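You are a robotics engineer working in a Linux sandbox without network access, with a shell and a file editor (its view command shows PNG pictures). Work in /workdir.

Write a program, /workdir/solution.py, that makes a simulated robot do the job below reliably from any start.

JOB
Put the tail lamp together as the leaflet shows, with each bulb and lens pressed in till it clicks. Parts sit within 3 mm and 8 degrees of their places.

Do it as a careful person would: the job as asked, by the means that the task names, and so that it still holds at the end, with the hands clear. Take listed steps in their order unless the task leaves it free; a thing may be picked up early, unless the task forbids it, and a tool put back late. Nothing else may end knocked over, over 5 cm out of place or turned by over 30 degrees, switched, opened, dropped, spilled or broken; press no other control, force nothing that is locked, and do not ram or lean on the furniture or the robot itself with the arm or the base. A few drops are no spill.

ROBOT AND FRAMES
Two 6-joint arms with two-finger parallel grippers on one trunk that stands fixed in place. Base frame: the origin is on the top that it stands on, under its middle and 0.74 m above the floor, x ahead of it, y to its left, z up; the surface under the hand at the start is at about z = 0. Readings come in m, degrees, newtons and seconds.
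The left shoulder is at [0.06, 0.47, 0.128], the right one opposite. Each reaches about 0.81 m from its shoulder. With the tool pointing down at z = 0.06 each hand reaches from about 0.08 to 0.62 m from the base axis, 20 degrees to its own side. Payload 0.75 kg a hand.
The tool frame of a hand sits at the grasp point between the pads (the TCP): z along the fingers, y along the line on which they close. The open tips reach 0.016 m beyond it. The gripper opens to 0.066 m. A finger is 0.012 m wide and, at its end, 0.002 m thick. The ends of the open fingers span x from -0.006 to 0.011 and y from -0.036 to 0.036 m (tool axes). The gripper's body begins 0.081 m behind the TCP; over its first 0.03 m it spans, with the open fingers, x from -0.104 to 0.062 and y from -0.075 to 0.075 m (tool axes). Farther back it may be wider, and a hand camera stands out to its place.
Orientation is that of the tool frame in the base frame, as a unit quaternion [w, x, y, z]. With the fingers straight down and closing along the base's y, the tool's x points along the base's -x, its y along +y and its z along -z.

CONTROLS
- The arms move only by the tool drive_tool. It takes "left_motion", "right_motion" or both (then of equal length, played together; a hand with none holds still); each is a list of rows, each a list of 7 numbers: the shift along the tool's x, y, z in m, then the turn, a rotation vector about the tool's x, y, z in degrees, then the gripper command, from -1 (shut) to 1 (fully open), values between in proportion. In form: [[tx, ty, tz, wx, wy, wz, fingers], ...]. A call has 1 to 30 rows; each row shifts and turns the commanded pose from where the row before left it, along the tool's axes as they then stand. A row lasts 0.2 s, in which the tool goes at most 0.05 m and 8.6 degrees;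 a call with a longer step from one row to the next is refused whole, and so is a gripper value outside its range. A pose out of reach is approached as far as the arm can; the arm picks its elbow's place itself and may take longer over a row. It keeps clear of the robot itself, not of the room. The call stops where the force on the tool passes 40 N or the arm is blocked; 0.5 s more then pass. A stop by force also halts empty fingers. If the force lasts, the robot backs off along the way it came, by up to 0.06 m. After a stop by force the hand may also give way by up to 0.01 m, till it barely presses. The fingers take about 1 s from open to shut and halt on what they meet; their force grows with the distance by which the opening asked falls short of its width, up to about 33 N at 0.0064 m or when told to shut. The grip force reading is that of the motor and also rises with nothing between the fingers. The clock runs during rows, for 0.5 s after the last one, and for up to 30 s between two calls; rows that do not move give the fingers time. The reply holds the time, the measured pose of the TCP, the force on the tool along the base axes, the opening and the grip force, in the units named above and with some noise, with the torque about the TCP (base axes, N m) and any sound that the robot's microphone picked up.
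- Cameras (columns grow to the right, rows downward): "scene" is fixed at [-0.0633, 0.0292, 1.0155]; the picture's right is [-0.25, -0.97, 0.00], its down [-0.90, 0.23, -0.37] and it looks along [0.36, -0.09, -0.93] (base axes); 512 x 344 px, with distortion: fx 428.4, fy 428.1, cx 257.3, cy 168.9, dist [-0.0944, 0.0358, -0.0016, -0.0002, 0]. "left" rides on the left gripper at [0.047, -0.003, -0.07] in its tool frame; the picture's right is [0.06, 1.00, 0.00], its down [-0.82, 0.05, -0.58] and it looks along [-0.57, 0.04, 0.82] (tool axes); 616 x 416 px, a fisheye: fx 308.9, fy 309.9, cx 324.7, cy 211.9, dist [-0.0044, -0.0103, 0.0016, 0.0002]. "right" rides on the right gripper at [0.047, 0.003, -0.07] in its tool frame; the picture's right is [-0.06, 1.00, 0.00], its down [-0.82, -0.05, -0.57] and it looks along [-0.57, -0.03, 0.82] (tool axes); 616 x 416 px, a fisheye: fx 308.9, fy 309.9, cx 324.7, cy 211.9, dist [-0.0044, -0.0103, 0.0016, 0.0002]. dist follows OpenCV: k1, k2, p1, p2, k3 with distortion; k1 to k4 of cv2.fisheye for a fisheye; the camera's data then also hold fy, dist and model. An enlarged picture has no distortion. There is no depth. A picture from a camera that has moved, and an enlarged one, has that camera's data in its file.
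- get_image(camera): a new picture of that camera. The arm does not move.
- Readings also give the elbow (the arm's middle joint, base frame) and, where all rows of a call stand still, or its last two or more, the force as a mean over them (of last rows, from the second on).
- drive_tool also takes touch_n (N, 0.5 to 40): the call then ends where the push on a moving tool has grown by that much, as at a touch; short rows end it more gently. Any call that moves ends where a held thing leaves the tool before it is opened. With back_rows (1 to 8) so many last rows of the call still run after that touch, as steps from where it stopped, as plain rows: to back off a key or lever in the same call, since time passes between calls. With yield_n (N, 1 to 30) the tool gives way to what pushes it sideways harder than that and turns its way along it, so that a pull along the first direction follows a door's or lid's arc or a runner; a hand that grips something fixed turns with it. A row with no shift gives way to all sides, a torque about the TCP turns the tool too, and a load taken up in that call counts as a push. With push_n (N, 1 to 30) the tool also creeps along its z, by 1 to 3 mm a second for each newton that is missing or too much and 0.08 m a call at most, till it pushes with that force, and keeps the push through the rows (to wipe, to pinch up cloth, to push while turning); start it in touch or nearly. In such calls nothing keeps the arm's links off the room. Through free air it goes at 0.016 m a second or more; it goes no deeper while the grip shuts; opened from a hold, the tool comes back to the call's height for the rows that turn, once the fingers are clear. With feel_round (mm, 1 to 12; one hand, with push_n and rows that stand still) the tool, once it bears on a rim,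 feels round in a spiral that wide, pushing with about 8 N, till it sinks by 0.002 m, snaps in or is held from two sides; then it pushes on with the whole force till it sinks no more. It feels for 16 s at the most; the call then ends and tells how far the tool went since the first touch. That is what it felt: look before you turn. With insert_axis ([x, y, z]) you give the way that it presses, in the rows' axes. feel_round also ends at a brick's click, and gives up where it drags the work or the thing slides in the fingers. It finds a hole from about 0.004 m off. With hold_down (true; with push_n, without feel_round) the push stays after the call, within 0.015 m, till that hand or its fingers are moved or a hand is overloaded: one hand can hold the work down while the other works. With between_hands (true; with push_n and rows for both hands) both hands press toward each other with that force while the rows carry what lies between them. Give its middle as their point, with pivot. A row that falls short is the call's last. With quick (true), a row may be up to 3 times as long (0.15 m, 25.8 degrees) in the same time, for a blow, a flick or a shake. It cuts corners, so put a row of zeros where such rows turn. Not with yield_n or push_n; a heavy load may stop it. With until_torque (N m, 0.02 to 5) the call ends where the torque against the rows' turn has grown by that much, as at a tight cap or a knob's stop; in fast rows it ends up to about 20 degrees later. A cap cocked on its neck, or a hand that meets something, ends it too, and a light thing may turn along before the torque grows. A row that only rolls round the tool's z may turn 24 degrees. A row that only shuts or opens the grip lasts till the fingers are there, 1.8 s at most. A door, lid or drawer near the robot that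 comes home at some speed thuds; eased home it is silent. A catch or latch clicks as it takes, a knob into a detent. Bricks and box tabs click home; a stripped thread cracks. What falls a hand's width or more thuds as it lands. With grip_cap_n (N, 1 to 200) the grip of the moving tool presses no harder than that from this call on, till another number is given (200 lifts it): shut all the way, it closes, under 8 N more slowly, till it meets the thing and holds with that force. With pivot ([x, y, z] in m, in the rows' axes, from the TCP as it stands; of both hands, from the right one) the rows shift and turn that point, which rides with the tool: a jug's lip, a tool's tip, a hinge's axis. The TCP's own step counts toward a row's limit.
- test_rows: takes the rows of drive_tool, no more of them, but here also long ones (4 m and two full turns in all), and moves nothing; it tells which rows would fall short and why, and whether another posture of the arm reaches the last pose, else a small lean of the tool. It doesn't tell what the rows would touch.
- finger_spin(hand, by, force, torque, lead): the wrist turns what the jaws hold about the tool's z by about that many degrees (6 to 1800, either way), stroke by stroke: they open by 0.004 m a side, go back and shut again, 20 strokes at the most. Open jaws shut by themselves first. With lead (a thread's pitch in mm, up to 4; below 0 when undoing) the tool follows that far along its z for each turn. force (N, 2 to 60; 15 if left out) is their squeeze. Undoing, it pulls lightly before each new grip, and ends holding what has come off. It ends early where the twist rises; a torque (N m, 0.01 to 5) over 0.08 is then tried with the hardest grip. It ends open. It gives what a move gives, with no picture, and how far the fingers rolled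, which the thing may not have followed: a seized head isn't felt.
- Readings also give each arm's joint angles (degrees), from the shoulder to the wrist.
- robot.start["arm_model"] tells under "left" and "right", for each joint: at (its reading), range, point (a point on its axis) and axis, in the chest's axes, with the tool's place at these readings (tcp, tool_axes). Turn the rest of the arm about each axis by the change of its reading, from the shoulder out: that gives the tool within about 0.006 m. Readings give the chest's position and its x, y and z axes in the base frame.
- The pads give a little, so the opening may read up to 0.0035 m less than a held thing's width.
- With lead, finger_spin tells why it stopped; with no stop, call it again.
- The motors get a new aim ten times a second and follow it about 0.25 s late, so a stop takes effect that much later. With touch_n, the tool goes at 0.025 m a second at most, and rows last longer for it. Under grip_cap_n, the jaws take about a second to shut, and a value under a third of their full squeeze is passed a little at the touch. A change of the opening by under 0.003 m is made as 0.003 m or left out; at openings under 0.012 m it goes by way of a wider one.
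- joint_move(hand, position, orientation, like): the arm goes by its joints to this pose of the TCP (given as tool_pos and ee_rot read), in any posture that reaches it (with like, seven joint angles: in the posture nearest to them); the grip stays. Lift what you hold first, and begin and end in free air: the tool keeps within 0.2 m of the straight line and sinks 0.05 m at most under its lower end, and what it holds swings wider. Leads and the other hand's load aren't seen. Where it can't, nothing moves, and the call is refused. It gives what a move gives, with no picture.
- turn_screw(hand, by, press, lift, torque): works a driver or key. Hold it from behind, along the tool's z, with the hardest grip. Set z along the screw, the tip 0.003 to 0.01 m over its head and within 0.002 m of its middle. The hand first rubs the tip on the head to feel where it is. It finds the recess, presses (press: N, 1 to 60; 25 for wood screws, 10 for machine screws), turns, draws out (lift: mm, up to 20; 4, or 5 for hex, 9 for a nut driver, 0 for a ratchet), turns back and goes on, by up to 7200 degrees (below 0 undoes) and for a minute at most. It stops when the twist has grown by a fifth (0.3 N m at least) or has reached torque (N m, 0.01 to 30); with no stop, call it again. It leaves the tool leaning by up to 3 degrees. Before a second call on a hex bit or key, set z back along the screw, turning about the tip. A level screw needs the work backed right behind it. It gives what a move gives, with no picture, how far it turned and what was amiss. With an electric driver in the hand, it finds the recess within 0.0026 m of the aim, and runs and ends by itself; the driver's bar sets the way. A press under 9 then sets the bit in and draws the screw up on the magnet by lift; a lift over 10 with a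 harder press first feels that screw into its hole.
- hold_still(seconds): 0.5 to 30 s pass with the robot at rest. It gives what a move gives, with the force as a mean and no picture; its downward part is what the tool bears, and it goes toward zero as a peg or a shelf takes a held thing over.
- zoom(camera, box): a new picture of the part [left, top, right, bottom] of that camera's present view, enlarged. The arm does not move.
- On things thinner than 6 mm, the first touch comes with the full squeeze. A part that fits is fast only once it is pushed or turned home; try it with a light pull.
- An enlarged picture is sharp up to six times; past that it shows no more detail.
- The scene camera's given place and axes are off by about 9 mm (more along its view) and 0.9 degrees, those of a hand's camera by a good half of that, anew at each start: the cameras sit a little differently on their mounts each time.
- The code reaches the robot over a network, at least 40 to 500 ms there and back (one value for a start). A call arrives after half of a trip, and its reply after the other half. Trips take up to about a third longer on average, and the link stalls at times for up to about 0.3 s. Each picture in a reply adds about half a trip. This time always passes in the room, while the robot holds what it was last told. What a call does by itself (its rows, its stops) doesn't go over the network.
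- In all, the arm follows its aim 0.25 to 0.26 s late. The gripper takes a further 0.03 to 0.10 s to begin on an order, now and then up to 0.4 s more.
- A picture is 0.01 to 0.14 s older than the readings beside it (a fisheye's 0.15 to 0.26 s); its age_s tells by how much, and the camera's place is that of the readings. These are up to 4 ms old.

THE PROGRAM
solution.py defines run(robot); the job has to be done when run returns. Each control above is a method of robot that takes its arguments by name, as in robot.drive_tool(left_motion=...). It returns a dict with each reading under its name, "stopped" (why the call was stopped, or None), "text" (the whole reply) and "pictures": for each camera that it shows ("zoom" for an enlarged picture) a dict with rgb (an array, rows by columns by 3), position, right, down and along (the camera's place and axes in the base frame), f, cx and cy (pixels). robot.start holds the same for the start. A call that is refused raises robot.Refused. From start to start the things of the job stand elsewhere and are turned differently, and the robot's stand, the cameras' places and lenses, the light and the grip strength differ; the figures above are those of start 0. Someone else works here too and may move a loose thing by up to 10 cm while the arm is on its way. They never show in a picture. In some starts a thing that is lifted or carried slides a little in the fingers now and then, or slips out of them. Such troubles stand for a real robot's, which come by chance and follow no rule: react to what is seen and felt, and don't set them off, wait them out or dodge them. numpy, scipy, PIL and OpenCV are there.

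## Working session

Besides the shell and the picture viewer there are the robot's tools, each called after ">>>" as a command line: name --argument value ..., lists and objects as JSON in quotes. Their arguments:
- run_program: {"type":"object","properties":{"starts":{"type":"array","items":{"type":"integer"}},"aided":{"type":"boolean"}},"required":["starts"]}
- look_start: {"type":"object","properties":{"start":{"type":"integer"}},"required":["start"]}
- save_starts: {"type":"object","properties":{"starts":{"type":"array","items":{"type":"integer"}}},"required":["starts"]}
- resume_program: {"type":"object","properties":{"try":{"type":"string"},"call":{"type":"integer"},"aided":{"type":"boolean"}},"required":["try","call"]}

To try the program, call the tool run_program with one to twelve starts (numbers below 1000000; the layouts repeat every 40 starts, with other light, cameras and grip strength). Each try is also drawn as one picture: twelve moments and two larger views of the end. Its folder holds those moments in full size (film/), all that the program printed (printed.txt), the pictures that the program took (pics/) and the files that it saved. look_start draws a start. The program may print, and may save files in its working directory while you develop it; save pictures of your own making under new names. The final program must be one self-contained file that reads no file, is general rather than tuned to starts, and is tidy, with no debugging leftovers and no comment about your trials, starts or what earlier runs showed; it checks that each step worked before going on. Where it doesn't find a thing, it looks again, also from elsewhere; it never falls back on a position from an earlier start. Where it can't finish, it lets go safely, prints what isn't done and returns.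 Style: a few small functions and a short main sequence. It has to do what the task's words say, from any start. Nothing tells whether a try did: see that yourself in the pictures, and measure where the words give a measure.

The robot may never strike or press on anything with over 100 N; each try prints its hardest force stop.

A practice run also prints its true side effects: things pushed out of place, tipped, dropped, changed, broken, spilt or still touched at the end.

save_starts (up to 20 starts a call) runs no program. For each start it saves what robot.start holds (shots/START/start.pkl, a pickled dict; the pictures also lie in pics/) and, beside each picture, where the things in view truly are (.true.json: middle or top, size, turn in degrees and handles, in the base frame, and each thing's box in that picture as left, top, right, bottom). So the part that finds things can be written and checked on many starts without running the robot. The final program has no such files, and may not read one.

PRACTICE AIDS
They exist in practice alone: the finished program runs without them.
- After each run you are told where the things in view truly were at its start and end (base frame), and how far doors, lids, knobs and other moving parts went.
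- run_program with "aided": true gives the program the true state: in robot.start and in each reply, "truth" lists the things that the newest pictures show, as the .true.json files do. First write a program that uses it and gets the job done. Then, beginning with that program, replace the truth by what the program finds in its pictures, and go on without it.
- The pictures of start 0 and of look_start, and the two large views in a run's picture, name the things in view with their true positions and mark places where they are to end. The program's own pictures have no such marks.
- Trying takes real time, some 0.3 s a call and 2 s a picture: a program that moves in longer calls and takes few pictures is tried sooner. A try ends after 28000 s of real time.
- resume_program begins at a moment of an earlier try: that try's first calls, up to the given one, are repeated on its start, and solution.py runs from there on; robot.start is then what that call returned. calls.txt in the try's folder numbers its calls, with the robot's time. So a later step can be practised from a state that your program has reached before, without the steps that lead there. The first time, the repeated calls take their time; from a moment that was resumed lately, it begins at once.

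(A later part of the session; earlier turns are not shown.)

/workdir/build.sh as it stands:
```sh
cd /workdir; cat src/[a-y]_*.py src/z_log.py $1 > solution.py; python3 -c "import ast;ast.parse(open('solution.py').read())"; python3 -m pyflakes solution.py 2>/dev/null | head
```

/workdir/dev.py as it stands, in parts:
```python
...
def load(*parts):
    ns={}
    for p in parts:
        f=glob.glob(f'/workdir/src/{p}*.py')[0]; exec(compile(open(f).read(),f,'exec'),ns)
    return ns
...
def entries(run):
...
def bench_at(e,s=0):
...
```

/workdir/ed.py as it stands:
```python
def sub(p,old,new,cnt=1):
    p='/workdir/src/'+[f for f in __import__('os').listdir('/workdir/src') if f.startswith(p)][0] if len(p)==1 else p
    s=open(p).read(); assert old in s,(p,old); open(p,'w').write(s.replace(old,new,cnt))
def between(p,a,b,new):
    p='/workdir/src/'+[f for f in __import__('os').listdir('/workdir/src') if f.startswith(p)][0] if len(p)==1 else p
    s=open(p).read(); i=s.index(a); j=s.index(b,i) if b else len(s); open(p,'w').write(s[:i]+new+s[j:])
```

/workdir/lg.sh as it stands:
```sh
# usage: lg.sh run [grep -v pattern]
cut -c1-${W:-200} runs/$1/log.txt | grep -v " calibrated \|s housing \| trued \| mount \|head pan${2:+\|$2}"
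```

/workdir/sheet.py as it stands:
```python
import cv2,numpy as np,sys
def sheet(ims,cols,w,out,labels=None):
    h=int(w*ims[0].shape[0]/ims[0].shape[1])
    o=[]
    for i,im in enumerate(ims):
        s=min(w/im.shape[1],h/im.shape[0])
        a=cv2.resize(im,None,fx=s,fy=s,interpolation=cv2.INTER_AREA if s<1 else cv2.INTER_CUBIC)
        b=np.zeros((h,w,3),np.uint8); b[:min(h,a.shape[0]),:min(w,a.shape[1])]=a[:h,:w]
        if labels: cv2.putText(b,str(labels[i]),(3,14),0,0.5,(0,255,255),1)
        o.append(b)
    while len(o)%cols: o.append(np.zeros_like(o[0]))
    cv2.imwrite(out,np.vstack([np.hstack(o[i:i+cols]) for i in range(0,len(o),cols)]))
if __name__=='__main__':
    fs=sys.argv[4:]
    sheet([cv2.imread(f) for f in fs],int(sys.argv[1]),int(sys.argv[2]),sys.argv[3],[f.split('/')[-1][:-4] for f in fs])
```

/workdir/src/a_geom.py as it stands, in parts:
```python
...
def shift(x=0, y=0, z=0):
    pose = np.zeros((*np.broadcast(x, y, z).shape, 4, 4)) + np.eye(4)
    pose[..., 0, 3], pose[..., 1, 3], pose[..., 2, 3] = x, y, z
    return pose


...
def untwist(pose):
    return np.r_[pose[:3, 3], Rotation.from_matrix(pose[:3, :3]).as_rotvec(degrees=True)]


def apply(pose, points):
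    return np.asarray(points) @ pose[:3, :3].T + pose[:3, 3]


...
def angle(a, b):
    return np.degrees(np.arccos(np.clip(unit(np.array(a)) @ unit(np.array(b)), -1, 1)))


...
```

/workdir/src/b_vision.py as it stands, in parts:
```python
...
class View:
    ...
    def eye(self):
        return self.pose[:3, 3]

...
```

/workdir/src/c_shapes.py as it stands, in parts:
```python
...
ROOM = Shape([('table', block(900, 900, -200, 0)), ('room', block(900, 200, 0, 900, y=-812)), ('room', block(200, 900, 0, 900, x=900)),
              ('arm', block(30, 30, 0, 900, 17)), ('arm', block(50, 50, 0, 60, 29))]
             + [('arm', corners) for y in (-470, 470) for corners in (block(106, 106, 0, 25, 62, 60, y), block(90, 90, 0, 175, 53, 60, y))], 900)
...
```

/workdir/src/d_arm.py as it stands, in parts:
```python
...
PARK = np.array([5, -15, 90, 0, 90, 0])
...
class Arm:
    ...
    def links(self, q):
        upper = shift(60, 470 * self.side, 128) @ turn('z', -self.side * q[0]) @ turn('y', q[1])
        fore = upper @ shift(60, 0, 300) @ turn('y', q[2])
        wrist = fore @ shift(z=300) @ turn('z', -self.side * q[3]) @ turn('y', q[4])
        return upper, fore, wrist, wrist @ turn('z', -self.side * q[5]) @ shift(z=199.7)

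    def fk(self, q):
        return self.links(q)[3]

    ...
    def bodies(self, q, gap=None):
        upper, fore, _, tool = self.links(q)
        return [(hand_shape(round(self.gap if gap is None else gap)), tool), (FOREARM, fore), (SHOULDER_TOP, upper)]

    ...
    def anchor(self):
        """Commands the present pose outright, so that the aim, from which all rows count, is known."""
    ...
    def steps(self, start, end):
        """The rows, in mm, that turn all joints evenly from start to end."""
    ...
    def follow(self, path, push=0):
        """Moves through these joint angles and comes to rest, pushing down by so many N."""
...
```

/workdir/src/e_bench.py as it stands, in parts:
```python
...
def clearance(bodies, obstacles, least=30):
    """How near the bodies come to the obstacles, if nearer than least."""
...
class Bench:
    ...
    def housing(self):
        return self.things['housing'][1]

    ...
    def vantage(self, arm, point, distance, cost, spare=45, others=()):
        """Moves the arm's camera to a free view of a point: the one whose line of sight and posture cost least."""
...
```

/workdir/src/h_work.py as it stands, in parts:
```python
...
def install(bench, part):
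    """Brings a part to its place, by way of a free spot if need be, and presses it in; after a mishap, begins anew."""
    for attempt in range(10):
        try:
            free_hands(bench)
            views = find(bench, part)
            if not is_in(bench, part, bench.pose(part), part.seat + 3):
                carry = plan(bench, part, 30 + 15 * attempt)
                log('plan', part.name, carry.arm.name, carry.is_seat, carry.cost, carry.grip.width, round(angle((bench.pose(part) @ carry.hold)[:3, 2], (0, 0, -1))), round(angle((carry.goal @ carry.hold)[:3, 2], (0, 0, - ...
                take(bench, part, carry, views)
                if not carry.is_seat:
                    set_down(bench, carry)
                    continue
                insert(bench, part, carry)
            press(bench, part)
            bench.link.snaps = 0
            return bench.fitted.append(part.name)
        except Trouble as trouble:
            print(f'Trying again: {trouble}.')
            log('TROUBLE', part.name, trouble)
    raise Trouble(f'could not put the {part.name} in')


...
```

>>> run_program --starts '[3,5,7,8,13,14,15,16,17,19,20,21]' --aided true

```text
start 3: the program ran to its end; ended at 90 s after 37 calls; force stops 0; side effects: none; picture: runs/024_start3/film.png
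truly, at the start (base frame, m): lamp reflector middle [0.322, 0.253, 0.013], turned -108.0 degrees; stop bulb middle [0.119, 0.071, 0.013], turned -80.0 degrees; amber bulb middle [0.117, 0.315, 0.008], turned -167.0 degrees; amber bulb middle [0.38, 0.039, 0.008], turned -137.0 degrees; stop lens middle [0.131, -0.113, 0.023], turned 82.0 degrees; indicator lens middle [0.318, -0.264, 0.02], turned 22.0 degrees; indicator lens middle [0.185, -0.362, 0.02], turned -116.0 degrees; leaflet middle [0.528, -0.009, 0.133], turned -89.0 degrees
truly, at the end (base frame, m): lamp reflector middle [0.322, 0.253, 0.013], turned -108.0 degrees; stop bulb middle [0.119, 0.071, 0.013], turned -80.0 degrees; amber bulb middle [0.117, 0.315, 0.008], turned -167.0 degrees; amber bulb middle [0.38, 0.039, 0.008], turned -137.0 degrees; stop lens middle [0.131, -0.113, 0.023], turned 82.0 degrees; indicator lens middle [0.318, -0.264, 0.02], turned 22.0 degrees; indicator lens middle [0.185, -0.362, 0.02], turned -116.0 degrees
Not done: reflector, stop bulb, left amber bulb, right amber bulb, stop lens, left indicator lens, right indicator lens (a pose was out of reach).

start 5: the program crashed; ended at 122 s after 45 calls; force stops 0; side effects: none; picture: runs/024_start5/film.png
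truly, at the start (base frame, m): lamp reflector middle [0.416, 0.255, 0.013], turned 90.0 degrees; stop bulb middle [0.198, 0.369, 0.014], turned 61.0 degrees; amber bulb middle [0.399, 0.375, 0.008], turned 126.0 degrees; amber bulb middle [0.346, 0.25, 0.008], turned 154.0 degrees; stop lens middle [0.3, -0.248, 0.023], turned -122.0 degrees; indicator lens middle [0.416, -0.162, 0.02], turned -155.0 degrees; indicator lens middle [0.082, -0.244, 0.02], turned -179.0 degrees; leaflet middle [0.571, 0.051, 0.133], turned -90.0 degrees
truly, at the end (base frame, m): lamp reflector middle [0.416, 0.255, 0.013], turned 90.0 degrees; stop bulb middle [0.198, 0.369, 0.014], turned 61.0 degrees; amber bulb middle [0.399, 0.375, 0.008], turned 126.0 degrees; amber bulb middle [0.346, 0.25, 0.008], turned 154.0 degrees; stop lens middle [0.3, -0.248, 0.023], turned -122.0 degrees; indicator lens middle [0.416, -0.162, 0.02], turned -155.0 degrees; indicator lens middle [0.082, -0.244, 0.02], turned -179.0 degrees; leaflet middle [0.571, 0.051, 0.133], turned -90.0 degrees
Traceback (most recent call last):
  File "solution.py", line 1249, in run
    survey(bench)
    ~~~~~~^^^^^^^
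  File "solution.py", line 899, in survey
    find(bench, part)
    ~~~~^^^^^^^^^^^^^
  File "solution.py", line 870, in find
    return inspect(bench, part, point, fallen)
  File "solution.py", line 824, in inspect
    arm, poses = overlook(bench, part, point, [part.resting(), *(part.tumbles() if fallen else ())])
                 ~~~~~~~~^^^^^^^^^^^^^^^^^^^^^^^^^^^^^^^^^^^^^^^^^^^^^^^^^^^^^^^^^^^^^^^^^^^^^^^^^^^
  File "solution.py", line 802, in overlook
    log('spot', part.name, len(lies), [(round(float(f.quality), 2), round(norm(apply(f.pose, part.shape.middle) - point))) for f in places[:5]], view=view, places=places)
    ~~~^^^^^^^^^^^^^^^^^^^^^^^^^^^^^^^^^^^^^^^^^^^^^^^^^^^^^^^^^^^^^^^^^^^^^^^^^^^^^^^^^^^^^^^^^^^^^^^^^^^^^^^^^^^^^^^^^^^^^^^^^^^^^^^^^^^^^^^^^^^^^^^^^^^^^^^^^^^^^^^^^^^
  File "solution.py", line 1276, in log
    pickle.dump(LOG[-1],PK); PK.flush()
    ~~~~~~~~~~~^^^^^^^^^^^^
_pickle.PicklingError: Can't pickle <class '<run_path>.Fit'>: import of module '<run_path>' failed

start 7: the program crashed; ended at 126 s after 45 calls; force stops 0; side effects: none; picture: runs/024_start7/film.png
truly, at the start (base frame, m): lamp reflector middle [0.38, 0.308, 0.013], turned -46.0 degrees; stop bulb middle [0.124, -0.101, 0.013], turned -167.0 degrees; amber bulb middle [0.212, 0.381, 0.008], turned -23.0 degrees; amber bulb middle [0.085, -0.004, 0.008], turned 50.0 degrees; stop lens middle [0.242, -0.254, 0.023], turned 59.0 degrees; indicator lens middle [0.24, -0.448, 0.02], turned 87.0 degrees; indicator lens middle [0.006, -0.173, 0.02], turned -63.0 degrees; leaflet middle [0.507, -0.04, 0.133], turned -87.0 degrees
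truly, at the end (base frame, m): lamp reflector middle [0.38, 0.308, 0.013], turned -46.0 degrees; stop bulb middle [0.124, -0.101, 0.013], turned -167.0 degrees; amber bulb middle [0.212, 0.381, 0.008], turned -23.0 degrees; amber bulb middle [0.085, -0.004, 0.008], turned 50.0 degrees; stop lens middle [0.242, -0.254, 0.023], turned 59.0 degrees; indicator lens middle [0.24, -0.448, 0.02], turned 87.0 degrees; indicator lens middle [0.006, -0.173, 0.02], turned -63.0 degrees
Traceback (most recent call last):
  File "solution.py", line 1249, in run
    survey(bench)
    ~~~~~~^^^^^^^
  File "solution.py", line 899, in survey
    find(bench, part)
    ~~~~^^^^^^^^^^^^^
  File "solution.py", line 870, in find
    return inspect(bench, part, point, fallen)
  File "solution.py", line 824, in inspect
    arm, poses = overlook(bench, part, point, [part.resting(), *(part.tumbles() if fallen else ())])
                 ~~~~~~~~^^^^^^^^^^^^^^^^^^^^^^^^^^^^^^^^^^^^^^^^^^^^^^^^^^^^^^^^^^^^^^^^^^^^^^^^^^^
  File "solution.py", line 802, in overlook
    log('spot', part.name, len(lies), [(round(float(f.quality), 2), round(norm(apply(f.pose, part.shape.middle) - point))) for f in places[:5]], view=view, places=places)
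    ~~~^^^^^^^^^^^^^^^^^^^^^^^^^^^^^^^^^^^^^^^^^^^^^^^^^^^^^^^^^^^^^^^^^^^^^^^^^^^^^^^^^^^^^^^^^^^^^^^^^^^^^^^^^^^^^^^^^^^^^^^^^^^^^^^^^^^^^^^^^^^^^^^^^^^^^^^^^^^^^^^^^^^
  File "solution.py", line 1276, in log
    pickle.dump(LOG[-1],PK); PK.flush()
    ~~~~~~~~~~~^^^^^^^^^^^^
_pickle.PicklingError: Can't pickle <class '<run_path>.Fit'>: import of module '<run_path>' failed

start 8: the program crashed; ended at 129 s after 45 calls; force stops 0; side effects: none; picture: runs/024_start8/film.png
truly, at the start (base frame, m): lamp reflector middle [0.238, 0.452, 0.013], turned 158.0 degrees; stop bulb middle [0.337, 0.262, 0.013], turned 104.0 degrees; amber bulb middle [0.358, 0.19, 0.008], turned 148.0 degrees; amber bulb middle [0.494, 0.222, 0.008], turned -22.0 degrees; stop lens middle [0.12, -0.119, 0.023], turned -139.0 degrees; indicator lens middle [0.091, -0.264, 0.02], turned 75.0 degrees; indicator lens middle [0.278, -0.3, 0.02], turned 142.0 degrees; leaflet middle [0.54, -0.05, 0.133], turned -102.0 degrees
truly, at the end (base frame, m): lamp reflector middle [0.238, 0.452, 0.013], turned 158.0 degrees; stop bulb middle [0.337, 0.262, 0.013], turned 104.0 degrees; amber bulb middle [0.358, 0.19, 0.008], turned 148.0 degrees; amber bulb middle [0.494, 0.222, 0.008], turned -22.0 degrees; stop lens middle [0.12, -0.119, 0.023], turned -139.0 degrees; indicator lens middle [0.091, -0.264, 0.02], turned 75.0 degrees; indicator lens middle [0.278, -0.3, 0.02], turned 142.0 degrees; leaflet middle [0.54, -0.05, 0.133], turned -102.0 degrees
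Traceback (most recent call last):
  File "solution.py", line 1249, in run
    survey(bench)
    ~~~~~~^^^^^^^
  File "solution.py", line 899, in survey
    find(bench, part)
    ~~~~^^^^^^^^^^^^^
  File "solution.py", line 870, in find
    return inspect(bench, part, point, fallen)
  File "solution.py", line 824, in inspect
    arm, poses = overlook(bench, part, point, [part.resting(), *(part.tumbles() if fallen else ())])
                 ~~~~~~~~^^^^^^^^^^^^^^^^^^^^^^^^^^^^^^^^^^^^^^^^^^^^^^^^^^^^^^^^^^^^^^^^^^^^^^^^^^^
  File "solution.py", line 802, in overlook
    log('spot', part.name, len(lies), [(round(float(f.quality), 2), round(norm(apply(f.pose, part.shape.middle) - point))) for f in places[:5]], view=view, places=places)
    ~~~^^^^^^^^^^^^^^^^^^^^^^^^^^^^^^^^^^^^^^^^^^^^^^^^^^^^^^^^^^^^^^^^^^^^^^^^^^^^^^^^^^^^^^^^^^^^^^^^^^^^^^^^^^^^^^^^^^^^^^^^^^^^^^^^^^^^^^^^^^^^^^^^^^^^^^^^^^^^^^^^^^^
  File "solution.py", line 1276, in log
    pickle.dump(LOG[-1],PK); PK.flush()
    ~~~~~~~~~~~^^^^^^^^^^^^
_pickle.PicklingError: Can't pickle <class '<run_path>.Fit'>: import of module '<run_path>' failed

start 13: the program crashed; ended at 124 s after 45 calls; force stops 0; side effects: none; picture: runs/024_start13/film.png
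truly, at the start (base frame, m): lamp reflector middle [0.31, 0.312, 0.013], turned 107.0 degrees; stop bulb middle [0.112, 0.274, 0.013], turned 83.0 degrees; amber bulb middle [0.316, 0.221, 0.008], turned -66.0 degrees; amber bulb middle [0.254, 0.037, 0.01], turned -117.0 degrees; stop lens middle [0.131, -0.049, 0.023], turned -138.0 degrees; indicator lens middle [0.406, 0.039, 0.02], turned 116.0 degrees; indicator lens middle [0.18, -0.299, 0.02], turned -125.0 degrees; leaflet middle [0.569, -0.004, 0.133], turned -87.0 degrees
truly, at the end (base frame, m): lamp reflector middle [0.31, 0.312, 0.013], turned 107.0 degrees; stop bulb middle [0.112, 0.274, 0.013], turned 83.0 degrees; amber bulb middle [0.316, 0.221, 0.008], turned -66.0 degrees; amber bulb middle [0.254, 0.037, 0.01], turned -117.0 degrees; stop lens middle [0.131, -0.049, 0.023], turned -138.0 degrees; indicator lens middle [0.406, 0.039, 0.02], turned 116.0 degrees; indicator lens middle [0.18, -0.299, 0.02], turned -125.0 degrees
Traceback (most recent call last):
  File "solution.py", line 1249, in run
    survey(bench)
    ~~~~~~^^^^^^^
  File "solution.py", line 899, in survey
    find(bench, part)
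    ~~~~^^^^^^^^^^^^^
  File "solution.py", line 870, in find
    return inspect(bench, part, point, fallen)
  File "solution.py", line 824, in inspect
    arm, poses = overlook(bench, part, point, [part.resting(), *(part.tumbles() if fallen else ())])
                 ~~~~~~~~^^^^^^^^^^^^^^^^^^^^^^^^^^^^^^^^^^^^^^^^^^^^^^^^^^^^^^^^^^^^^^^^^^^^^^^^^^^
  File "solution.py", line 802, in overlook
    log('spot', part.name, len(lies), [(round(float(f.quality), 2), round(norm(apply(f.pose, part.shape.middle) - point))) for f in places[:5]], view=view, places=places)
    ~~~^^^^^^^^^^^^^^^^^^^^^^^^^^^^^^^^^^^^^^^^^^^^^^^^^^^^^^^^^^^^^^^^^^^^^^^^^^^^^^^^^^^^^^^^^^^^^^^^^^^^^^^^^^^^^^^^^^^^^^^^^^^^^^^^^^^^^^^^^^^^^^^^^^^^^^^^^^^^^^^^^^^
  File "solution.py", line 1276, in log
    pickle.dump(LOG[-1],PK); PK.flush()
    ~~~~~~~~~~~^^^^^^^^^^^^
_pickle.PicklingError: Can't pickle <class '<run_path>.Fit'>: import of module '<run_path>' failed

start 14: the program crashed; ended at 123 s after 45 calls; force stops 0; side effects: none; picture: runs/024_start14/film.png
truly, at the start (base frame, m): lamp reflector middle [0.136, 0.246, 0.013], turned -64.0 degrees; stop bulb middle [0.169, 0.085, 0.013], turned -59.0 degrees; amber bulb middle [0.409, 0.057, 0.008], turned 3.0 degrees; amber bulb middle [0.307, 0.218, 0.008], turned -74.0 degrees; stop lens middle [0.298, -0.222, 0.023], turned 143.0 degrees; indicator lens middle [0.433, -0.318, 0.02], turned -78.0 degrees; indicator lens middle [0.166, -0.335, 0.02], turned -154.0 degrees; leaflet middle [0.562, 0.103, 0.133], turned -95.0 degrees
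truly, at the end (base frame, m): lamp reflector middle [0.136, 0.246, 0.013], turned -64.0 degrees; stop bulb middle [0.169, 0.085, 0.013], turned -59.0 degrees; amber bulb middle [0.409, 0.057, 0.008], turned 3.0 degrees; amber bulb middle [0.307, 0.218, 0.008], turned -74.0 degrees; stop lens middle [0.298, -0.222, 0.023], turned 143.0 degrees; indicator lens middle [0.433, -0.318, 0.02], turned -78.0 degrees; indicator lens middle [0.166, -0.335, 0.02], turned -154.0 degrees; leaflet middle [0.562, 0.103, 0.133], turned -95.0 degrees
Traceback (most recent call last):
  File "solution.py", line 1249, in run
    survey(bench)
    ~~~~~~^^^^^^^
  File "solution.py", line 899, in survey
    find(bench, part)
    ~~~~^^^^^^^^^^^^^
  File "solution.py", line 870, in find
    return inspect(bench, part, point, fallen)
  File "solution.py", line 824, in inspect
    arm, poses = overlook(bench, part, point, [part.resting(), *(part.tumbles() if fallen else ())])
                 ~~~~~~~~^^^^^^^^^^^^^^^^^^^^^^^^^^^^^^^^^^^^^^^^^^^^^^^^^^^^^^^^^^^^^^^^^^^^^^^^^^^
  File "solution.py", line 802, in overlook
    log('spot', part.name, len(lies), [(round(float(f.quality), 2), round(norm(apply(f.pose, part.shape.middle) - point))) for f in places[:5]], view=view, places=places)
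    ~~~^^^^^^^^^^^^^^^^^^^^^^^^^^^^^^^^^^^^^^^^^^^^^^^^^^^^^^^^^^^^^^^^^^^^^^^^^^^^^^^^^^^^^^^^^^^^^^^^^^^^^^^^^^^^^^^^^^^^^^^^^^^^^^^^^^^^^^^^^^^^^^^^^^^^^^^^^^^^^^^^^^^
  File "solution.py", line 1276, in log
    pickle.dump(LOG[-1],PK); PK.flush()
    ~~~~~~~~~~~^^^^^^^^^^^^
_pickle.PicklingError: Can't pickle <class '<run_path>.Fit'>: import of module '<run_path>' failed

start 15: the program crashed; ended at 131 s after 45 calls; force stops 0; side effects: none; picture: runs/024_start15/film.png
truly, at the start (base frame, m): lamp reflector middle [0.319, 0.164, 0.013], turned -113.0 degrees; stop bulb middle [0.089, -0.012, 0.013], turned -50.0 degrees; amber bulb middle [0.147, -0.006, 0.008], turned 108.0 degrees; amber bulb middle [0.201, 0.381, 0.008], turned 35.0 degrees; stop lens middle [0.32, -0.137, 0.023], turned 99.0 degrees; indicator lens middle [0.189, -0.367, 0.02], turned 50.0 degrees; indicator lens middle [0.065, -0.143, 0.02], turned -61.0 degrees; leaflet middle [0.474, -0.07, 0.133], turned -90.0 degrees
truly, at the end (base frame, m): lamp reflector middle [0.319, 0.164, 0.013], turned -113.0 degrees; stop bulb middle [0.089, -0.012, 0.013], turned -50.0 degrees; amber bulb middle [0.147, -0.006, 0.008], turned 108.0 degrees; amber bulb middle [0.201, 0.381, 0.008], turned 35.0 degrees; stop lens middle [0.32, -0.137, 0.023], turned 99.0 degrees; indicator lens middle [0.189, -0.367, 0.02], turned 50.0 degrees; indicator lens middle [0.065, -0.143, 0.02], turned -61.0 degrees; leaflet middle [0.474, -0.07, 0.133], turned -90.0 degrees
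Traceback (most recent call last):
  File "solution.py", line 1249, in run
    survey(bench)
    ~~~~~~^^^^^^^
  File "solution.py", line 899, in survey
    find(bench, part)
    ~~~~^^^^^^^^^^^^^
  File "solution.py", line 870, in find
    return inspect(bench, part, point, fallen)
  File "solution.py", line 824, in inspect
    arm, poses = overlook(bench, part, point, [part.resting(), *(part.tumbles() if fallen else ())])
                 ~~~~~~~~^^^^^^^^^^^^^^^^^^^^^^^^^^^^^^^^^^^^^^^^^^^^^^^^^^^^^^^^^^^^^^^^^^^^^^^^^^^
  File "solution.py", line 802, in overlook
    log('spot', part.name, len(lies), [(round(float(f.quality), 2), round(norm(apply(f.pose, part.shape.middle) - point))) for f in places[:5]], view=view, places=places)
    ~~~^^^^^^^^^^^^^^^^^^^^^^^^^^^^^^^^^^^^^^^^^^^^^^^^^^^^^^^^^^^^^^^^^^^^^^^^^^^^^^^^^^^^^^^^^^^^^^^^^^^^^^^^^^^^^^^^^^^^^^^^^^^^^^^^^^^^^^^^^^^^^^^^^^^^^^^^^^^^^^^^^^^
  File "solution.py", line 1276, in log
    pickle.dump(LOG[-1],PK); PK.flush()
    ~~~~~~~~~~~^^^^^^^^^^^^
_pickle.PicklingError: Can't pickle <class '<run_path>.Fit'>: import of module '<run_path>' failed

start 16: the program crashed; ended at 126 s after 45 calls; force stops 0; side effects: none; picture: runs/024_start16/film.png
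truly, at the start (base frame, m): lamp reflector middle [0.374, 0.242, 0.013], turned 17.0 degrees; stop bulb middle [0.413, -0.01, 0.013], turned 82.0 degrees; amber bulb middle [0.328, 0.33, 0.008], turned -13.0 degrees; amber bulb middle [0.125, 0.279, 0.008], turned -86.0 degrees; stop lens middle [0.411, -0.295, 0.023], turned 93.0 degrees; indicator lens middle [0.263, -0.22, 0.02], turned 83.0 degrees; indicator lens middle [0.17, -0.313, 0.02], turned -108.0 degrees; leaflet middle [0.564, 0.014, 0.133], turned -92.0 degrees
truly, at the end (base frame, m): lamp reflector middle [0.374, 0.242, 0.013], turned 17.0 degrees; stop bulb middle [0.413, -0.01, 0.013], turned 82.0 degrees; amber bulb middle [0.328, 0.33, 0.008], turned -13.0 degrees; amber bulb middle [0.125, 0.279, 0.008], turned -86.0 degrees; stop lens middle [0.411, -0.295, 0.023], turned 93.0 degrees; indicator lens middle [0.263, -0.22, 0.02], turned 83.0 degrees; indicator lens middle [0.17, -0.313, 0.02], turned -108.0 degrees
Traceback (most recent call last):
  File "solution.py", line 1249, in run
    survey(bench)
    ~~~~~~^^^^^^^
  File "solution.py", line 899, in survey
    find(bench, part)
    ~~~~^^^^^^^^^^^^^
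  File "solution.py", line 870, in find
    return inspect(bench, part, point, fallen)
  File "solution.py", line 824, in inspect
    arm, poses = overlook(bench, part, point, [part.resting(), *(part.tumbles() if fallen else ())])
                 ~~~~~~~~^^^^^^^^^^^^^^^^^^^^^^^^^^^^^^^^^^^^^^^^^^^^^^^^^^^^^^^^^^^^^^^^^^^^^^^^^^^
  File "solution.py", line 802, in overlook
    log('spot', part.name, len(lies), [(round(float(f.quality), 2), round(norm(apply(f.pose, part.shape.middle) - point))) for f in places[:5]], view=view, places=places)
    ~~~^^^^^^^^^^^^^^^^^^^^^^^^^^^^^^^^^^^^^^^^^^^^^^^^^^^^^^^^^^^^^^^^^^^^^^^^^^^^^^^^^^^^^^^^^^^^^^^^^^^^^^^^^^^^^^^^^^^^^^^^^^^^^^^^^^^^^^^^^^^^^^^^^^^^^^^^^^^^^^^^^^^
  File "solution.py", line 1276, in log
    pickle.dump(LOG[-1],PK); PK.flush()
    ~~~~~~~~~~~^^^^^^^^^^^^
_pickle.PicklingError: Can't pickle <class '<run_path>.Fit'>: import of module '<run_path>' failed

start 17: the program crashed; ended at 131 s after 45 calls; force stops 0; side effects: none; picture: runs/024_start17/film.png
truly, at the start (base frame, m): lamp reflector middle [0.008, 0.128, 0.013], turned -21.0 degrees; stop bulb middle [0.15, 0.052, 0.014], turned 122.0 degrees; amber bulb middle [0.315, 0.293, 0.008], turned 55.0 degrees; amber bulb middle [0.16, 0.229, 0.011], turned -76.0 degrees; stop lens middle [0.312, -0.061, 0.023], turned -109.0 degrees; indicator lens middle [0.096, -0.3, 0.02], turned 48.0 degrees; indicator lens middle [0.397, -0.271, 0.02], turned -98.0 degrees; leaflet middle [0.476, 0.001, 0.133], turned -91.0 degrees
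truly, at the end (base frame, m): lamp reflector middle [0.008, 0.128, 0.013], turned -21.0 degrees; stop bulb middle [0.15, 0.052, 0.014], turned 122.0 degrees; amber bulb middle [0.315, 0.293, 0.008], turned 55.0 degrees; amber bulb middle [0.16, 0.229, 0.011], turned -76.0 degrees; stop lens middle [0.312, -0.061, 0.023], turned -109.0 degrees; indicator lens middle [0.096, -0.3, 0.02], turned 48.0 degrees; indicator lens middle [0.397, -0.271, 0.02], turned -98.0 degrees
Traceback (most recent call last):
  File "solution.py", line 1249, in run
    survey(bench)
    ~~~~~~^^^^^^^
  File "solution.py", line 899, in survey
    find(bench, part)
    ~~~~^^^^^^^^^^^^^
  File "solution.py", line 870, in find
    return inspect(bench, part, point, fallen)
  File "solution.py", line 824, in inspect
    arm, poses = overlook(bench, part, point, [part.resting(), *(part.tumbles() if fallen else ())])
                 ~~~~~~~~^^^^^^^^^^^^^^^^^^^^^^^^^^^^^^^^^^^^^^^^^^^^^^^^^^^^^^^^^^^^^^^^^^^^^^^^^^^
  File "solution.py", line 802, in overlook
    log('spot', part.name, len(lies), [(round(float(f.quality), 2), round(norm(apply(f.pose, part.shape.middle) - point))) for f in places[:5]], view=view, places=places)
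    ~~~^^^^^^^^^^^^^^^^^^^^^^^^^^^^^^^^^^^^^^^^^^^^^^^^^^^^^^^^^^^^^^^^^^^^^^^^^^^^^^^^^^^^^^^^^^^^^^^^^^^^^^^^^^^^^^^^^^^^^^^^^^^^^^^^^^^^^^^^^^^^^^^^^^^^^^^^^^^^^^^^^^^
  File "solution.py", line 1276, in log
    pickle.dump(LOG[-1],PK); PK.flush()
    ~~~~~~~~~~~^^^^^^^^^^^^
_pickle.PicklingError: Can't pickle <class '<run_path>.Fit'>: import of module '<run_path>' failed

start 19: the program crashed; ended at 134 s after 45 calls; force stops 0; side effects: none; picture: runs/024_start19/film.png
truly, at the start (base frame, m): lamp reflector middle [0.422, 0.256, 0.013], turned 164.0 degrees; stop bulb middle [0.32, 0.147, 0.013], turned -11.0 degrees; amber bulb middle [0.113, 0.066, 0.008], turned -34.0 degrees; amber bulb middle [0.207, 0.232, 0.008], turned 107.0 degrees; stop lens middle [0.272, -0.349, 0.023], turned -149.0 degrees; indicator lens middle [0.138, -0.234, 0.02], turned -128.0 degrees; indicator lens middle [0.26, -0.242, 0.02], turned 17.0 degrees; leaflet middle [0.474, -0.02, 0.133], turned -90.0 degrees
truly, at the end (base frame, m): lamp reflector middle [0.422, 0.256, 0.013], turned 164.0 degrees; stop bulb middle [0.32, 0.147, 0.013], turned -11.0 degrees; amber bulb middle [0.113, 0.066, 0.008], turned -34.0 degrees; amber bulb middle [0.207, 0.232, 0.008], turned 107.0 degrees; stop lens middle [0.272, -0.349, 0.023], turned -149.0 degrees; indicator lens middle [0.138, -0.234, 0.02], turned -128.0 degrees; indicator lens middle [0.26, -0.242, 0.02], turned 17.0 degrees; leaflet middle [0.474, -0.02, 0.133], turned -90.0 degrees
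Traceback (most recent call last):
  File "solution.py", line 1249, in run
    survey(bench)
    ~~~~~~^^^^^^^
  File "solution.py", line 899, in survey
    find(bench, part)
    ~~~~^^^^^^^^^^^^^
  File "solution.py", line 870, in find
    return inspect(bench, part, point, fallen)
  File "solution.py", line 824, in inspect
    arm, poses = overlook(bench, part, point, [part.resting(), *(part.tumbles() if fallen else ())])
                 ~~~~~~~~^^^^^^^^^^^^^^^^^^^^^^^^^^^^^^^^^^^^^^^^^^^^^^^^^^^^^^^^^^^^^^^^^^^^^^^^^^^
  File "solution.py", line 802, in overlook
    log('spot', part.name, len(lies), [(round(float(f.quality), 2), round(norm(apply(f.pose, part.shape.middle) - point))) for f in places[:5]], view=view, places=places)
    ~~~^^^^^^^^^^^^^^^^^^^^^^^^^^^^^^^^^^^^^^^^^^^^^^^^^^^^^^^^^^^^^^^^^^^^^^^^^^^^^^^^^^^^^^^^^^^^^^^^^^^^^^^^^^^^^^^^^^^^^^^^^^^^^^^^^^^^^^^^^^^^^^^^^^^^^^^^^^^^^^^^^^^
  File "solution.py", line 1276, in log
    pickle.dump(LOG[-1],PK); PK.flush()
    ~~~~~~~~~~~^^^^^^^^^^^^
_pickle.PicklingError: Can't pickle <class '<run_path>.Fit'>: import of module '<run_path>' failed

start 20: the program crashed; ended at 137 s after 45 calls; force stops 0; side effects: none; picture: runs/024_start20/film.png
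truly, at the start (base frame, m): lamp reflector middle [0.33, 0.226, 0.013], turned 157.0 degrees; stop bulb middle [0.397, 0.335, 0.013], turned -76.0 degrees; amber bulb middle [0.355, 0.133, 0.018], turned 101.0 degrees; amber bulb middle [0.388, 0.069, 0.008], turned -47.0 degrees; stop lens middle [0.255, -0.348, 0.023], turned -77.0 degrees; indicator lens middle [0.215, -0.107, 0.02], turned 72.0 degrees; indicator lens middle [0.409, -0.034, 0.02], turned 29.0 degrees; leaflet middle [0.574, -0.031, 0.133], turned -89.0 degrees
truly, at the end (base frame, m): lamp reflector middle [0.33, 0.226, 0.013], turned 157.0 degrees; stop bulb middle [0.397, 0.335, 0.013], turned -76.0 degrees; amber bulb middle [0.355, 0.133, 0.018], turned 101.0 degrees; amber bulb middle [0.388, 0.069, 0.008], turned -47.0 degrees; stop lens middle [0.255, -0.348, 0.023], turned -77.0 degrees; indicator lens middle [0.215, -0.107, 0.02], turned 72.0 degrees; indicator lens middle [0.409, -0.034, 0.02], turned 29.0 degrees; leaflet middle [0.574, -0.031, 0.133], turned -89.0 degrees
Traceback (most recent call last):
  File "solution.py", line 1249, in run
    survey(bench)
    ~~~~~~^^^^^^^
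  File "solution.py", line 899, in survey
    find(bench, part)
    ~~~~^^^^^^^^^^^^^
  File "solution.py", line 870, in find
    return inspect(bench, part, point, fallen)
  File "solution.py", line 824, in inspect
    arm, poses = overlook(bench, part, point, [part.resting(), *(part.tumbles() if fallen else ())])
                 ~~~~~~~~^^^^^^^^^^^^^^^^^^^^^^^^^^^^^^^^^^^^^^^^^^^^^^^^^^^^^^^^^^^^^^^^^^^^^^^^^^^
  File "solution.py", line 802, in overlook
    log('spot', part.name, len(lies), [(round(float(f.quality), 2), round(norm(apply(f.pose, part.shape.middle) - point))) for f in places[:5]], view=view, places=places)
    ~~~^^^^^^^^^^^^^^^^^^^^^^^^^^^^^^^^^^^^^^^^^^^^^^^^^^^^^^^^^^^^^^^^^^^^^^^^^^^^^^^^^^^^^^^^^^^^^^^^^^^^^^^^^^^^^^^^^^^^^^^^^^^^^^^^^^^^^^^^^^^^^^^^^^^^^^^^^^^^^^^^^^^
  File "solution.py", line 1276, in log
    pickle.dump(LOG[-1],PK); PK.flush()
    ~~~~~~~~~~~^^^^^^^^^^^^
_pickle.PicklingError: Can't pickle <class '<run_path>.Fit'>: import of module '<run_path>' failed

start 21: the program crashed; ended at 135 s after 45 calls; force stops 0; side effects: none; picture: runs/024_start21/film.png
truly, at the start (base frame, m): lamp reflector middle [0.013, 0.169, 0.013], turned 106.0 degrees; stop bulb middle [0.259, 0.417, 0.013], turned 115.0 degrees; amber bulb middle [0.28, 0.246, 0.007], turned 77.0 degrees; amber bulb middle [0.231, 0.356, 0.015], turned 50.0 degrees; stop lens middle [0.384, -0.205, 0.023], turned -138.0 degrees; indicator lens middle [0.172, -0.053, 0.02], turned -82.0 degrees; indicator lens middle [0.167, -0.146, 0.02], turned -119.0 degrees; leaflet middle [0.567, 0.019, 0.133], turned -89.0 degrees
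truly, at the end (base frame, m): lamp reflector middle [0.013, 0.169, 0.013], turned 106.0 degrees; stop bulb middle [0.259, 0.417, 0.013], turned 115.0 degrees; amber bulb middle [0.28, 0.246, 0.007], turned 77.0 degrees; amber bulb middle [0.231, 0.356, 0.015], turned 50.0 degrees; stop lens middle [0.384, -0.205, 0.023], turned -138.0 degrees; indicator lens middle [0.172, -0.053, 0.02], turned -82.0 degrees; indicator lens middle [0.167, -0.146, 0.02], turned -119.0 degrees; leaflet middle [0.567, 0.019, 0.133], turned -89.0 degrees
Traceback (most recent call last):
  File "solution.py", line 1249, in run
    survey(bench)
    ~~~~~~^^^^^^^
  File "solution.py", line 899, in survey
    find(bench, part)
    ~~~~^^^^^^^^^^^^^
  File "solution.py", line 870, in find
    return inspect(bench, part, point, fallen)
  File "solution.py", line 824, in inspect
    arm, poses = overlook(bench, part, point, [part.resting(), *(part.tumbles() if fallen else ())])
                 ~~~~~~~~^^^^^^^^^^^^^^^^^^^^^^^^^^^^^^^^^^^^^^^^^^^^^^^^^^^^^^^^^^^^^^^^^^^^^^^^^^^
  File "solution.py", line 802, in overlook
    log('spot', part.name, len(lies), [(round(float(f.quality), 2), round(norm(apply(f.pose, part.shape.middle) - point))) for f in places[:5]], view=view, places=places)
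    ~~~^^^^^^^^^^^^^^^^^^^^^^^^^^^^^^^^^^^^^^^^^^^^^^^^^^^^^^^^^^^^^^^^^^^^^^^^^^^^^^^^^^^^^^^^^^^^^^^^^^^^^^^^^^^^^^^^^^^^^^^^^^^^^^^^^^^^^^^^^^^^^^^^^^^^^^^^^^^^^^^^^^^
  File "solution.py", line 1276, in log
    pickle.dump(LOG[-1],PK); PK.flush()
    ~~~~~~~~~~~^^^^^^^^^^^^
_pickle.PicklingError: Can't pickle <class '<run_path>.Fit'>: import of module '<run_path>' failed
```

```bash
cd /workdir && python3 - <<'E'
from ed import *
sub('f',"view=view, places=places)","view=view, places=[tuple(f) for f in places])")
open('src/z_log.py','a').write('''_run=run
def run(robot):
    import traceback
    try: _run(robot)
    except Exception as e: TEXT.write(traceback.format_exc()); TEXT.flush(); print('CRASH',repr(e)[:100])
''')
sub('h',"""            print(f'Trying again: {trouble}.')
""","")
E
W=260 sh lg.sh 024_start3 | tail -5; tail -5 runs/024_start3/calls.txt; python3 - <<'E'
import os; os.environ['PARTS']='a b c d e f g h'
from dev import *
L=entries('024_start3')
for e in L[-5:]:
    if e['tag'][0]=='moved': print(e['line'],e['tag'],e['goal'],e['read'])
    else: print(e['line'][:60],e['arms'])
E
```

```text
34 84s fixture leaflet 0.30957657 [-1.1  3.3  1.9  0.2 -0.2  0.1] [540.9  -2. ]
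35 86s told drive_tool ["left hand out of reach, approached as far as the arm can: row 8 (row 8: the arm would meet the robot's body; short by 0.016 m and 1.0 degrees)"]
33 83.6 s drive_tool
34 83.7 s zoom
35 86.3 s drive_tool
36 87.1 s joint_move
37 89.9 s drive_tool
32 moved ('moved', 'right', 0) [  5.61 -14.82  90.5   -2.05  89.58  -0.  ] [  5.37 -14.89  90.29  -1.82  89.61  -0.29]
33 moved ('moved', 'left', 0) [ 60.15  33.15  39.58  -3.99 100.65  45.54] [ 60.97  31.92  41.24  -4.15 100.14  46.06]
34 84s fixture leaflet 0.30957657 [-1.1  3.3  1.9  0.2 -0.2  [(array([62.  , 32.24, 40.97, -7.47, 99.67, 44.96]), 66.0), (array([  4.76, -15.08,  89.78,   0.22,  90.04,  -0.29]), 66.0)]
35 86s told drive_tool ["left hand out of reach, approached  [(array([62.  , 32.24, 40.97, -7.47, 99.67, 44.96]), 66.0), (array([  4.76, -15.08,  89.78,   0.22,  90.04,  -0.29]), 66.0)]
37 moved ('moved', 'left', 0) [  3.97 -15.32  90.27   3.32  90.48   1.11] [  3.95 -15.4   90.52   3.32  90.58   0.93]
```

```bash
cd /workdir && cat > t39.py <<'E'
import os; os.environ['PARTS']='a b c d e f g h'
from dev import *
L=entries('024_start3'); e=[e for e in L if 'fixture leaflet' in e['line']][0]
b=bench_at(e,3); a=b.arms[0]; a.goal=a.read; a.aim=a.read
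a.send=lambda aims,**k: [print('aim',x) for x in aims] and print([ (i+1,) for i in range(0)]) or NS.__setitem__('AIMS',aims)
guess=b.housing@shift(-90,250); print(b.housing[:3,3])
b.vantage(a,apply(guess,(0,0,20)),330,lambda way,q:angle(way,(0.6,0,-1)),100)
aims=NS['AIMS']; last=a.aim; n=0
for x in aims:
    k=len(a.steps(last,x))
    for q in np.linspace(last,x,k+1)[1:]:
        n+=1; q=q+a.zero; T=a.fk(q); print(n,q.round(),T[:3,3].round(),T[:3,2],[round(clearance([bd],[(ROOM,np.eye(4))],200)) for bd in a.bodies(q)], (a.links(q)[2][:3,3]).round())
    last=x
E
python3 t39.py
```

```text
[267.14 -17.94   0.  ]
aim [ 76.47 -26.   105.66   3.42  99.43  63.6 ]
aim [ 76.47 -26.   105.66   3.42  99.43  63.6 ]
[]
1 [ 64.  25.  49.  -7. 100.  47.] [296.  38. 260.] [ 0.15 -0.05 -0.99] [177, 164, 146] [266.  48. 457.]
2 [66. 18. 57. -6. 99. 49.] [265.  60. 276.] [ 0.13 -0.05 -0.99] [147, 156, 167] [239.  70. 474.]
3 [68. 11. 65. -5. 99. 52.] [234.  86. 288.] [ 0.11 -0.05 -0.99] [119, 144, 184] [213.  96. 486.]
4 [70.  3. 73. -4. 99. 54.] [205. 115. 296.] [ 0.08 -0.05 -1.  ] [97, 146, 198] [188. 124. 494.]
5 [72. -4. 81. -3. 99. 56.] [177. 146. 298.] [ 0.06 -0.04 -1.  ] [101, 152, 200] [164. 155. 498.]
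6 [ 74. -11.  89.  -2.  99.  58.] [152. 180. 296.] [ 0.04 -0.04 -1.  ] [108, 161, 194] [143. 188. 496.]
7 [ 76. -18.  97.  -1.  99.  60.] [129. 215. 290.] [ 0.02 -0.03 -1.  ] [119, 175, 184] [124. 222. 489.]
8 [ 77. -26. 105.   0.  99.  62.] [108. 251. 278.] [ 0.   -0.02 -1.  ] [92, 200, 170] [107. 256. 478.]
9 [ 77. -26. 105.   0.  99.  62.] [108. 251. 278.] [ 0.   -0.02 -1.  ] [92, 200, 170] [107. 256. 478.]
```

```bash
cd /workdir && python3 - <<'E'
import pickle
for s in (3,0):
    r=pickle.load(open(f'shots/{s}/start.pkl','rb'))
    print([j['range'] for j in r['arm_model']['left']['joints']] if 'joints' in r['arm_model']['left'] else {k:str(v)[:600] for k,v in r['arm_model']['left'].items()})
E
cat exp_reach.py | head -30; grep -h "told" runs/0[12]*/log.txt | grep -v snap | sed 's/^[0-9]* [0-9]*s //' | cut -c1-200 | sed 's/[0-9.]\+/N/g' | sort | uniq -c | sort -rn | head
```

```text
{'at': '[49.78, 5.47, 0.0, 76.17, 0.1, 99.47, 49.56]', 'range': '[[-175.0, 175.0], [-104.0, 70.0], [0.0, 0.0], [2.0, 178.0], [-175.0, 175.0], [-105.0, 126.0], [-175.0, 175.0]]', 'point': '[[0.06, 0.47, -0.048], [0.06, 0.47, 0.0], [0.06, 0.47, 0.0], [0.1167, 0.4029, 0.293], [0.2445, 0.2518, 0.322], [0.3084, 0.1762, 0.3366], [0.3069, 0.1777, 0.2319]]', 'axis': '[[0.0, 0.0, -1.0], [0.7636, 0.6457, 0.0], [0.0, 0.0, 0.0], [0.7636, 0.6457, 0.0], [-0.6388, 0.7555, -0.1453], [0.7638, 0.6455, -0.0018], [0.0139, -0.0137, 0.9998]]', 'slides': '[False, False, False, False, False, False, False]', 'tcp': '[0.3057, 0.179, 0.1369]', 'tool_axes': '[[-0.9999, 0.0034, 0.0131], [0.0036, 0.9999, 0.0136], [-0.0131, 0.0137, -0.9998]]'}
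{'at': '[53.06, 25.12, 0.0, 49.45, 0.01, 106.73, 52.75]', 'range': '[[-175.0, 175.0], [-104.0, 70.0], [0.0, 0.0], [2.0, 178.0], [-175.0, 175.0], [-105.0, 126.0], [-175.0, 175.0]]', 'point': '[[0.06, 0.47, -0.048], [0.06, 0.47, 0.0], [0.06, 0.47, 0.0], [0.1689, 0.3251, 0.2464], [0.2848, 0.171, 0.2996], [0.3427, 0.0939, 0.3262], [0.3413, 0.0958, 0.2214]]', 'axis': '[[0.0, 0.0, -1.0], [0.7993, 0.6009, 0.0], [0.0, 0.0, 0.0], [0.7993, 0.6009, 0.0], [-0.5793, 0.7705, -0.266], [0.7993, 0.6009, -0.0001], [0.0138, -0.0182, 0.9997]]', 'slides': '[False, False, False, False, False, False, False]', 'tcp': '[0.34, 0.0976, 0.1265]', 'tool_axes': '[[-0.9999, 0.0046, 0.0131], [0.0049, 0.9998, 0.0181], [-0.013, 0.0182, -0.9998]]'}


def run(robot):
    bench=Bench(robot); arm=bench.arms[0]; arm.anchor()
    for x,y,z in ((150,150,60),(120,150,60),(75,27,60),(60,200,60),(20,200,60),(-59,154,60),(-150,250,60),(-200,470,60)):
        seen=set()
        for yaw in (0,180):
            step=untwist(inv(arm.fk(arm.aim))@shift(x,y,z)@turn('z',yaw+1)@DOWN)
            r=robot.test_rows(left_motion=[[*(step[:3]/1000).tolist(),*step[3:].tolist(),1]])
            t=r['text'].replace('left hand would fall short','short').replace('the last pose','it')[:230]
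            print(x,y,yaw,round(arm.ik(shift(x,y,z)@DOWN)[0]),t)
    526 told drive_tool ['head pan, tilt: [N, N]']
    464 told drive_tool ['head pan, tilt: [-N, N]']
    313 told drive_tool ['head pan, tilt: [N, N]', 'stops so far: N, the hardest at N N']
    159 told drive_tool ['stops so far: N, the hardest at N N']
      9 told drive_tool ["left hand out of reach, approached as far as the arm can: row N (row N: the arm would meet the robot's body; short by N m and N degrees)"]
      7 told joint_move ['head pan, tilt: [N, N]']
      6 told joint_move ['head pan, tilt: [-N, N]']
      3 told drive_tool ['stopped in row N (left hand): the held thing left the tool; the commanded pose is now the measured one']
      1 told joint_move ['stops so far: N, the hardest at N N']
      1 told joint_move ['head pan, tilt: [N, N]', 'stops so far: N, the hardest at N N']
```

```bash
cd /workdir && cat > exp3.py <<'E'

def run(robot):
    bench=Bench(robot)
    for arm in bench.arms:
        arm.anchor(); arm.follow([np.r_[arm.q[0], PARK[1:5], arm.q[5]], PARK]); out=[]
        for rest in ((-26,105,0,99,60),(10,100,0,70,0),(35,70,0,75,0),(50,40,0,90,90),(-10,140,0,50,0),(30,100,60,60,0)):
            arm.follow([np.r_[60,PARK[1:]]]); lo,hi=70,100
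            def ok(q1):
                steps=[untwist(inv(arm.fk(a))@arm.fk(b)) for a,b in ((arm.aim,np.r_[60,rest]),(np.r_[60,rest],np.r_[q1,rest]))]
                return robot.test_rows(**{arm.name+'_motion':[[*(s[:3]/1000).tolist(),*s[3:].tolist(),1] for s in steps]})['text']
            for _ in range(8):
                t=ok((lo+hi)/2)
                if 'short' in t and 'no row' not in t.lower() and 'none' not in t.lower(): hi=(lo+hi)/2; bad=t
                else: lo=(lo+hi)/2; good=t
            out.append(round(lo,2))
        print(arm.name,out); arm.follow([PARK])
    print(good[:100],'|',bad[:250])
E
sh build.sh exp3.py
```

```text
(no output)
```

>>> run_program --starts '[3]'

```text
start 3: the program crashed; ended at 3 s after 2 calls; force stops 0; side effects: none; picture: runs/025_start3/film.png
truly, at the start (base frame, m): lamp reflector middle [0.322, 0.253, 0.013], turned -108.0 degrees; stop bulb middle [0.119, 0.071, 0.013], turned -80.0 degrees; amber bulb middle [0.117, 0.315, 0.008], turned -167.0 degrees; amber bulb middle [0.38, 0.039, 0.008], turned -137.0 degrees; stop lens middle [0.131, -0.113, 0.023], turned 82.0 degrees; indicator lens middle [0.318, -0.264, 0.02], turned 22.0 degrees; indicator lens middle [0.185, -0.362, 0.02], turned -116.0 degrees; leaflet middle [0.528, -0.009, 0.133], turned -89.0 degrees
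truly, at the end (base frame, m): lamp reflector middle [0.322, 0.253, 0.013], turned -108.0 degrees; stop bulb middle [0.119, 0.071, 0.013], turned -80.0 degrees; amber bulb middle [0.117, 0.315, 0.008], turned -167.0 degrees; amber bulb middle [0.38, 0.039, 0.008], turned -137.0 degrees; stop lens middle [0.131, -0.113, 0.023], turned 82.0 degrees; indicator lens middle [0.318, -0.264, 0.02], turned 22.0 degrees; indicator lens middle [0.185, -0.362, 0.02], turned -116.0 degrees; leaflet middle [0.528, -0.009, 0.133], turned -89.0 degrees
Traceback (most recent call last):
  File "solution.py", line 1304, in run
    arm.anchor(); arm.follow([np.r_[arm.q[0], PARK[1:5], arm.q[5]], PARK]); out=[]
                  ~~~~~~~~~~^^^^^^^^^^^^^^^^^^^^^^^^^^^^^^^^^^^^^^^^^^^^^^
  File "solution.py", line 538, in follow
    log('moved', self.name, push, goal=self.goal, read=self.read, aim=self.aim, drag=self.drag, bias=self.bias, force=self.reply[self.name + '_force'])
    ~~~^^^^^^^^^^^^^^^^^^^^^^^^^^^^^^^^^^^^^^^^^^^^^^^^^^^^^^^^^^^^^^^^^^^^^^^^^^^^^^^^^^^^^^^^^^^^^^^^^^^^^^^^^^^^^^^^^^^^^^^^^^^^^^^^^^^^^^^^^^^^^^^^
  File "solution.py", line 1267, in log
    if a[0]=='moved': pickle.dump(dict(tag=a,line=f'{CLOCK[0].calls} moved',views=[],**k),PK); return
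                                                     ^^^^^^^^^^^^^^
AttributeError: 'NoneType' object has no attribute 'calls'
```

```bash
cd /workdir && sed -i 's/bench=Bench(robot)/robot=Spy(robot); bench=Bench(robot)/' exp3.py && sh build.sh exp3.py
```

```text
(no output)
```

>>> run_program --starts '[3]' --aided true

```text
start 3: the program ran to its end; ended at 37 s after 114 calls; force stops 0; side effects: none; picture: runs/026_start3/film.png
truly, at the start (base frame, m): lamp reflector middle [0.322, 0.253, 0.013], turned -108.0 degrees; stop bulb middle [0.119, 0.071, 0.013], turned -80.0 degrees; amber bulb middle [0.117, 0.315, 0.008], turned -167.0 degrees; amber bulb middle [0.38, 0.039, 0.008], turned -137.0 degrees; stop lens middle [0.131, -0.113, 0.023], turned 82.0 degrees; indicator lens middle [0.318, -0.264, 0.02], turned 22.0 degrees; indicator lens middle [0.185, -0.362, 0.02], turned -116.0 degrees; leaflet middle [0.528, -0.009, 0.133], turned -89.0 degrees
truly, at the end (base frame, m): lamp reflector middle [0.322, 0.253, 0.013], turned -108.0 degrees; stop bulb middle [0.119, 0.071, 0.013], turned -80.0 degrees; amber bulb middle [0.117, 0.315, 0.008], turned -167.0 degrees; amber bulb middle [0.38, 0.039, 0.008], turned -137.0 degrees; stop lens middle [0.131, -0.113, 0.023], turned 82.0 degrees; indicator lens middle [0.318, -0.264, 0.02], turned 22.0 degrees; indicator lens middle [0.185, -0.362, 0.02], turned -116.0 degrees
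left [77.5, 77.03, 77.03, 70, 76.91, 70.47]
right [77.38, 77.03, 76.91, 77.03, 77.38, 70.59]
every row is in reach | right hand would fall short: row 2 (row 2: the arm would meet the robot's body; short by 0.004 m and 1.0 degrees; no clear posture reaches the last pose from here; it does with the tool turned by [-4.0, 10.0, 10.0] degrees about the base axes)
```

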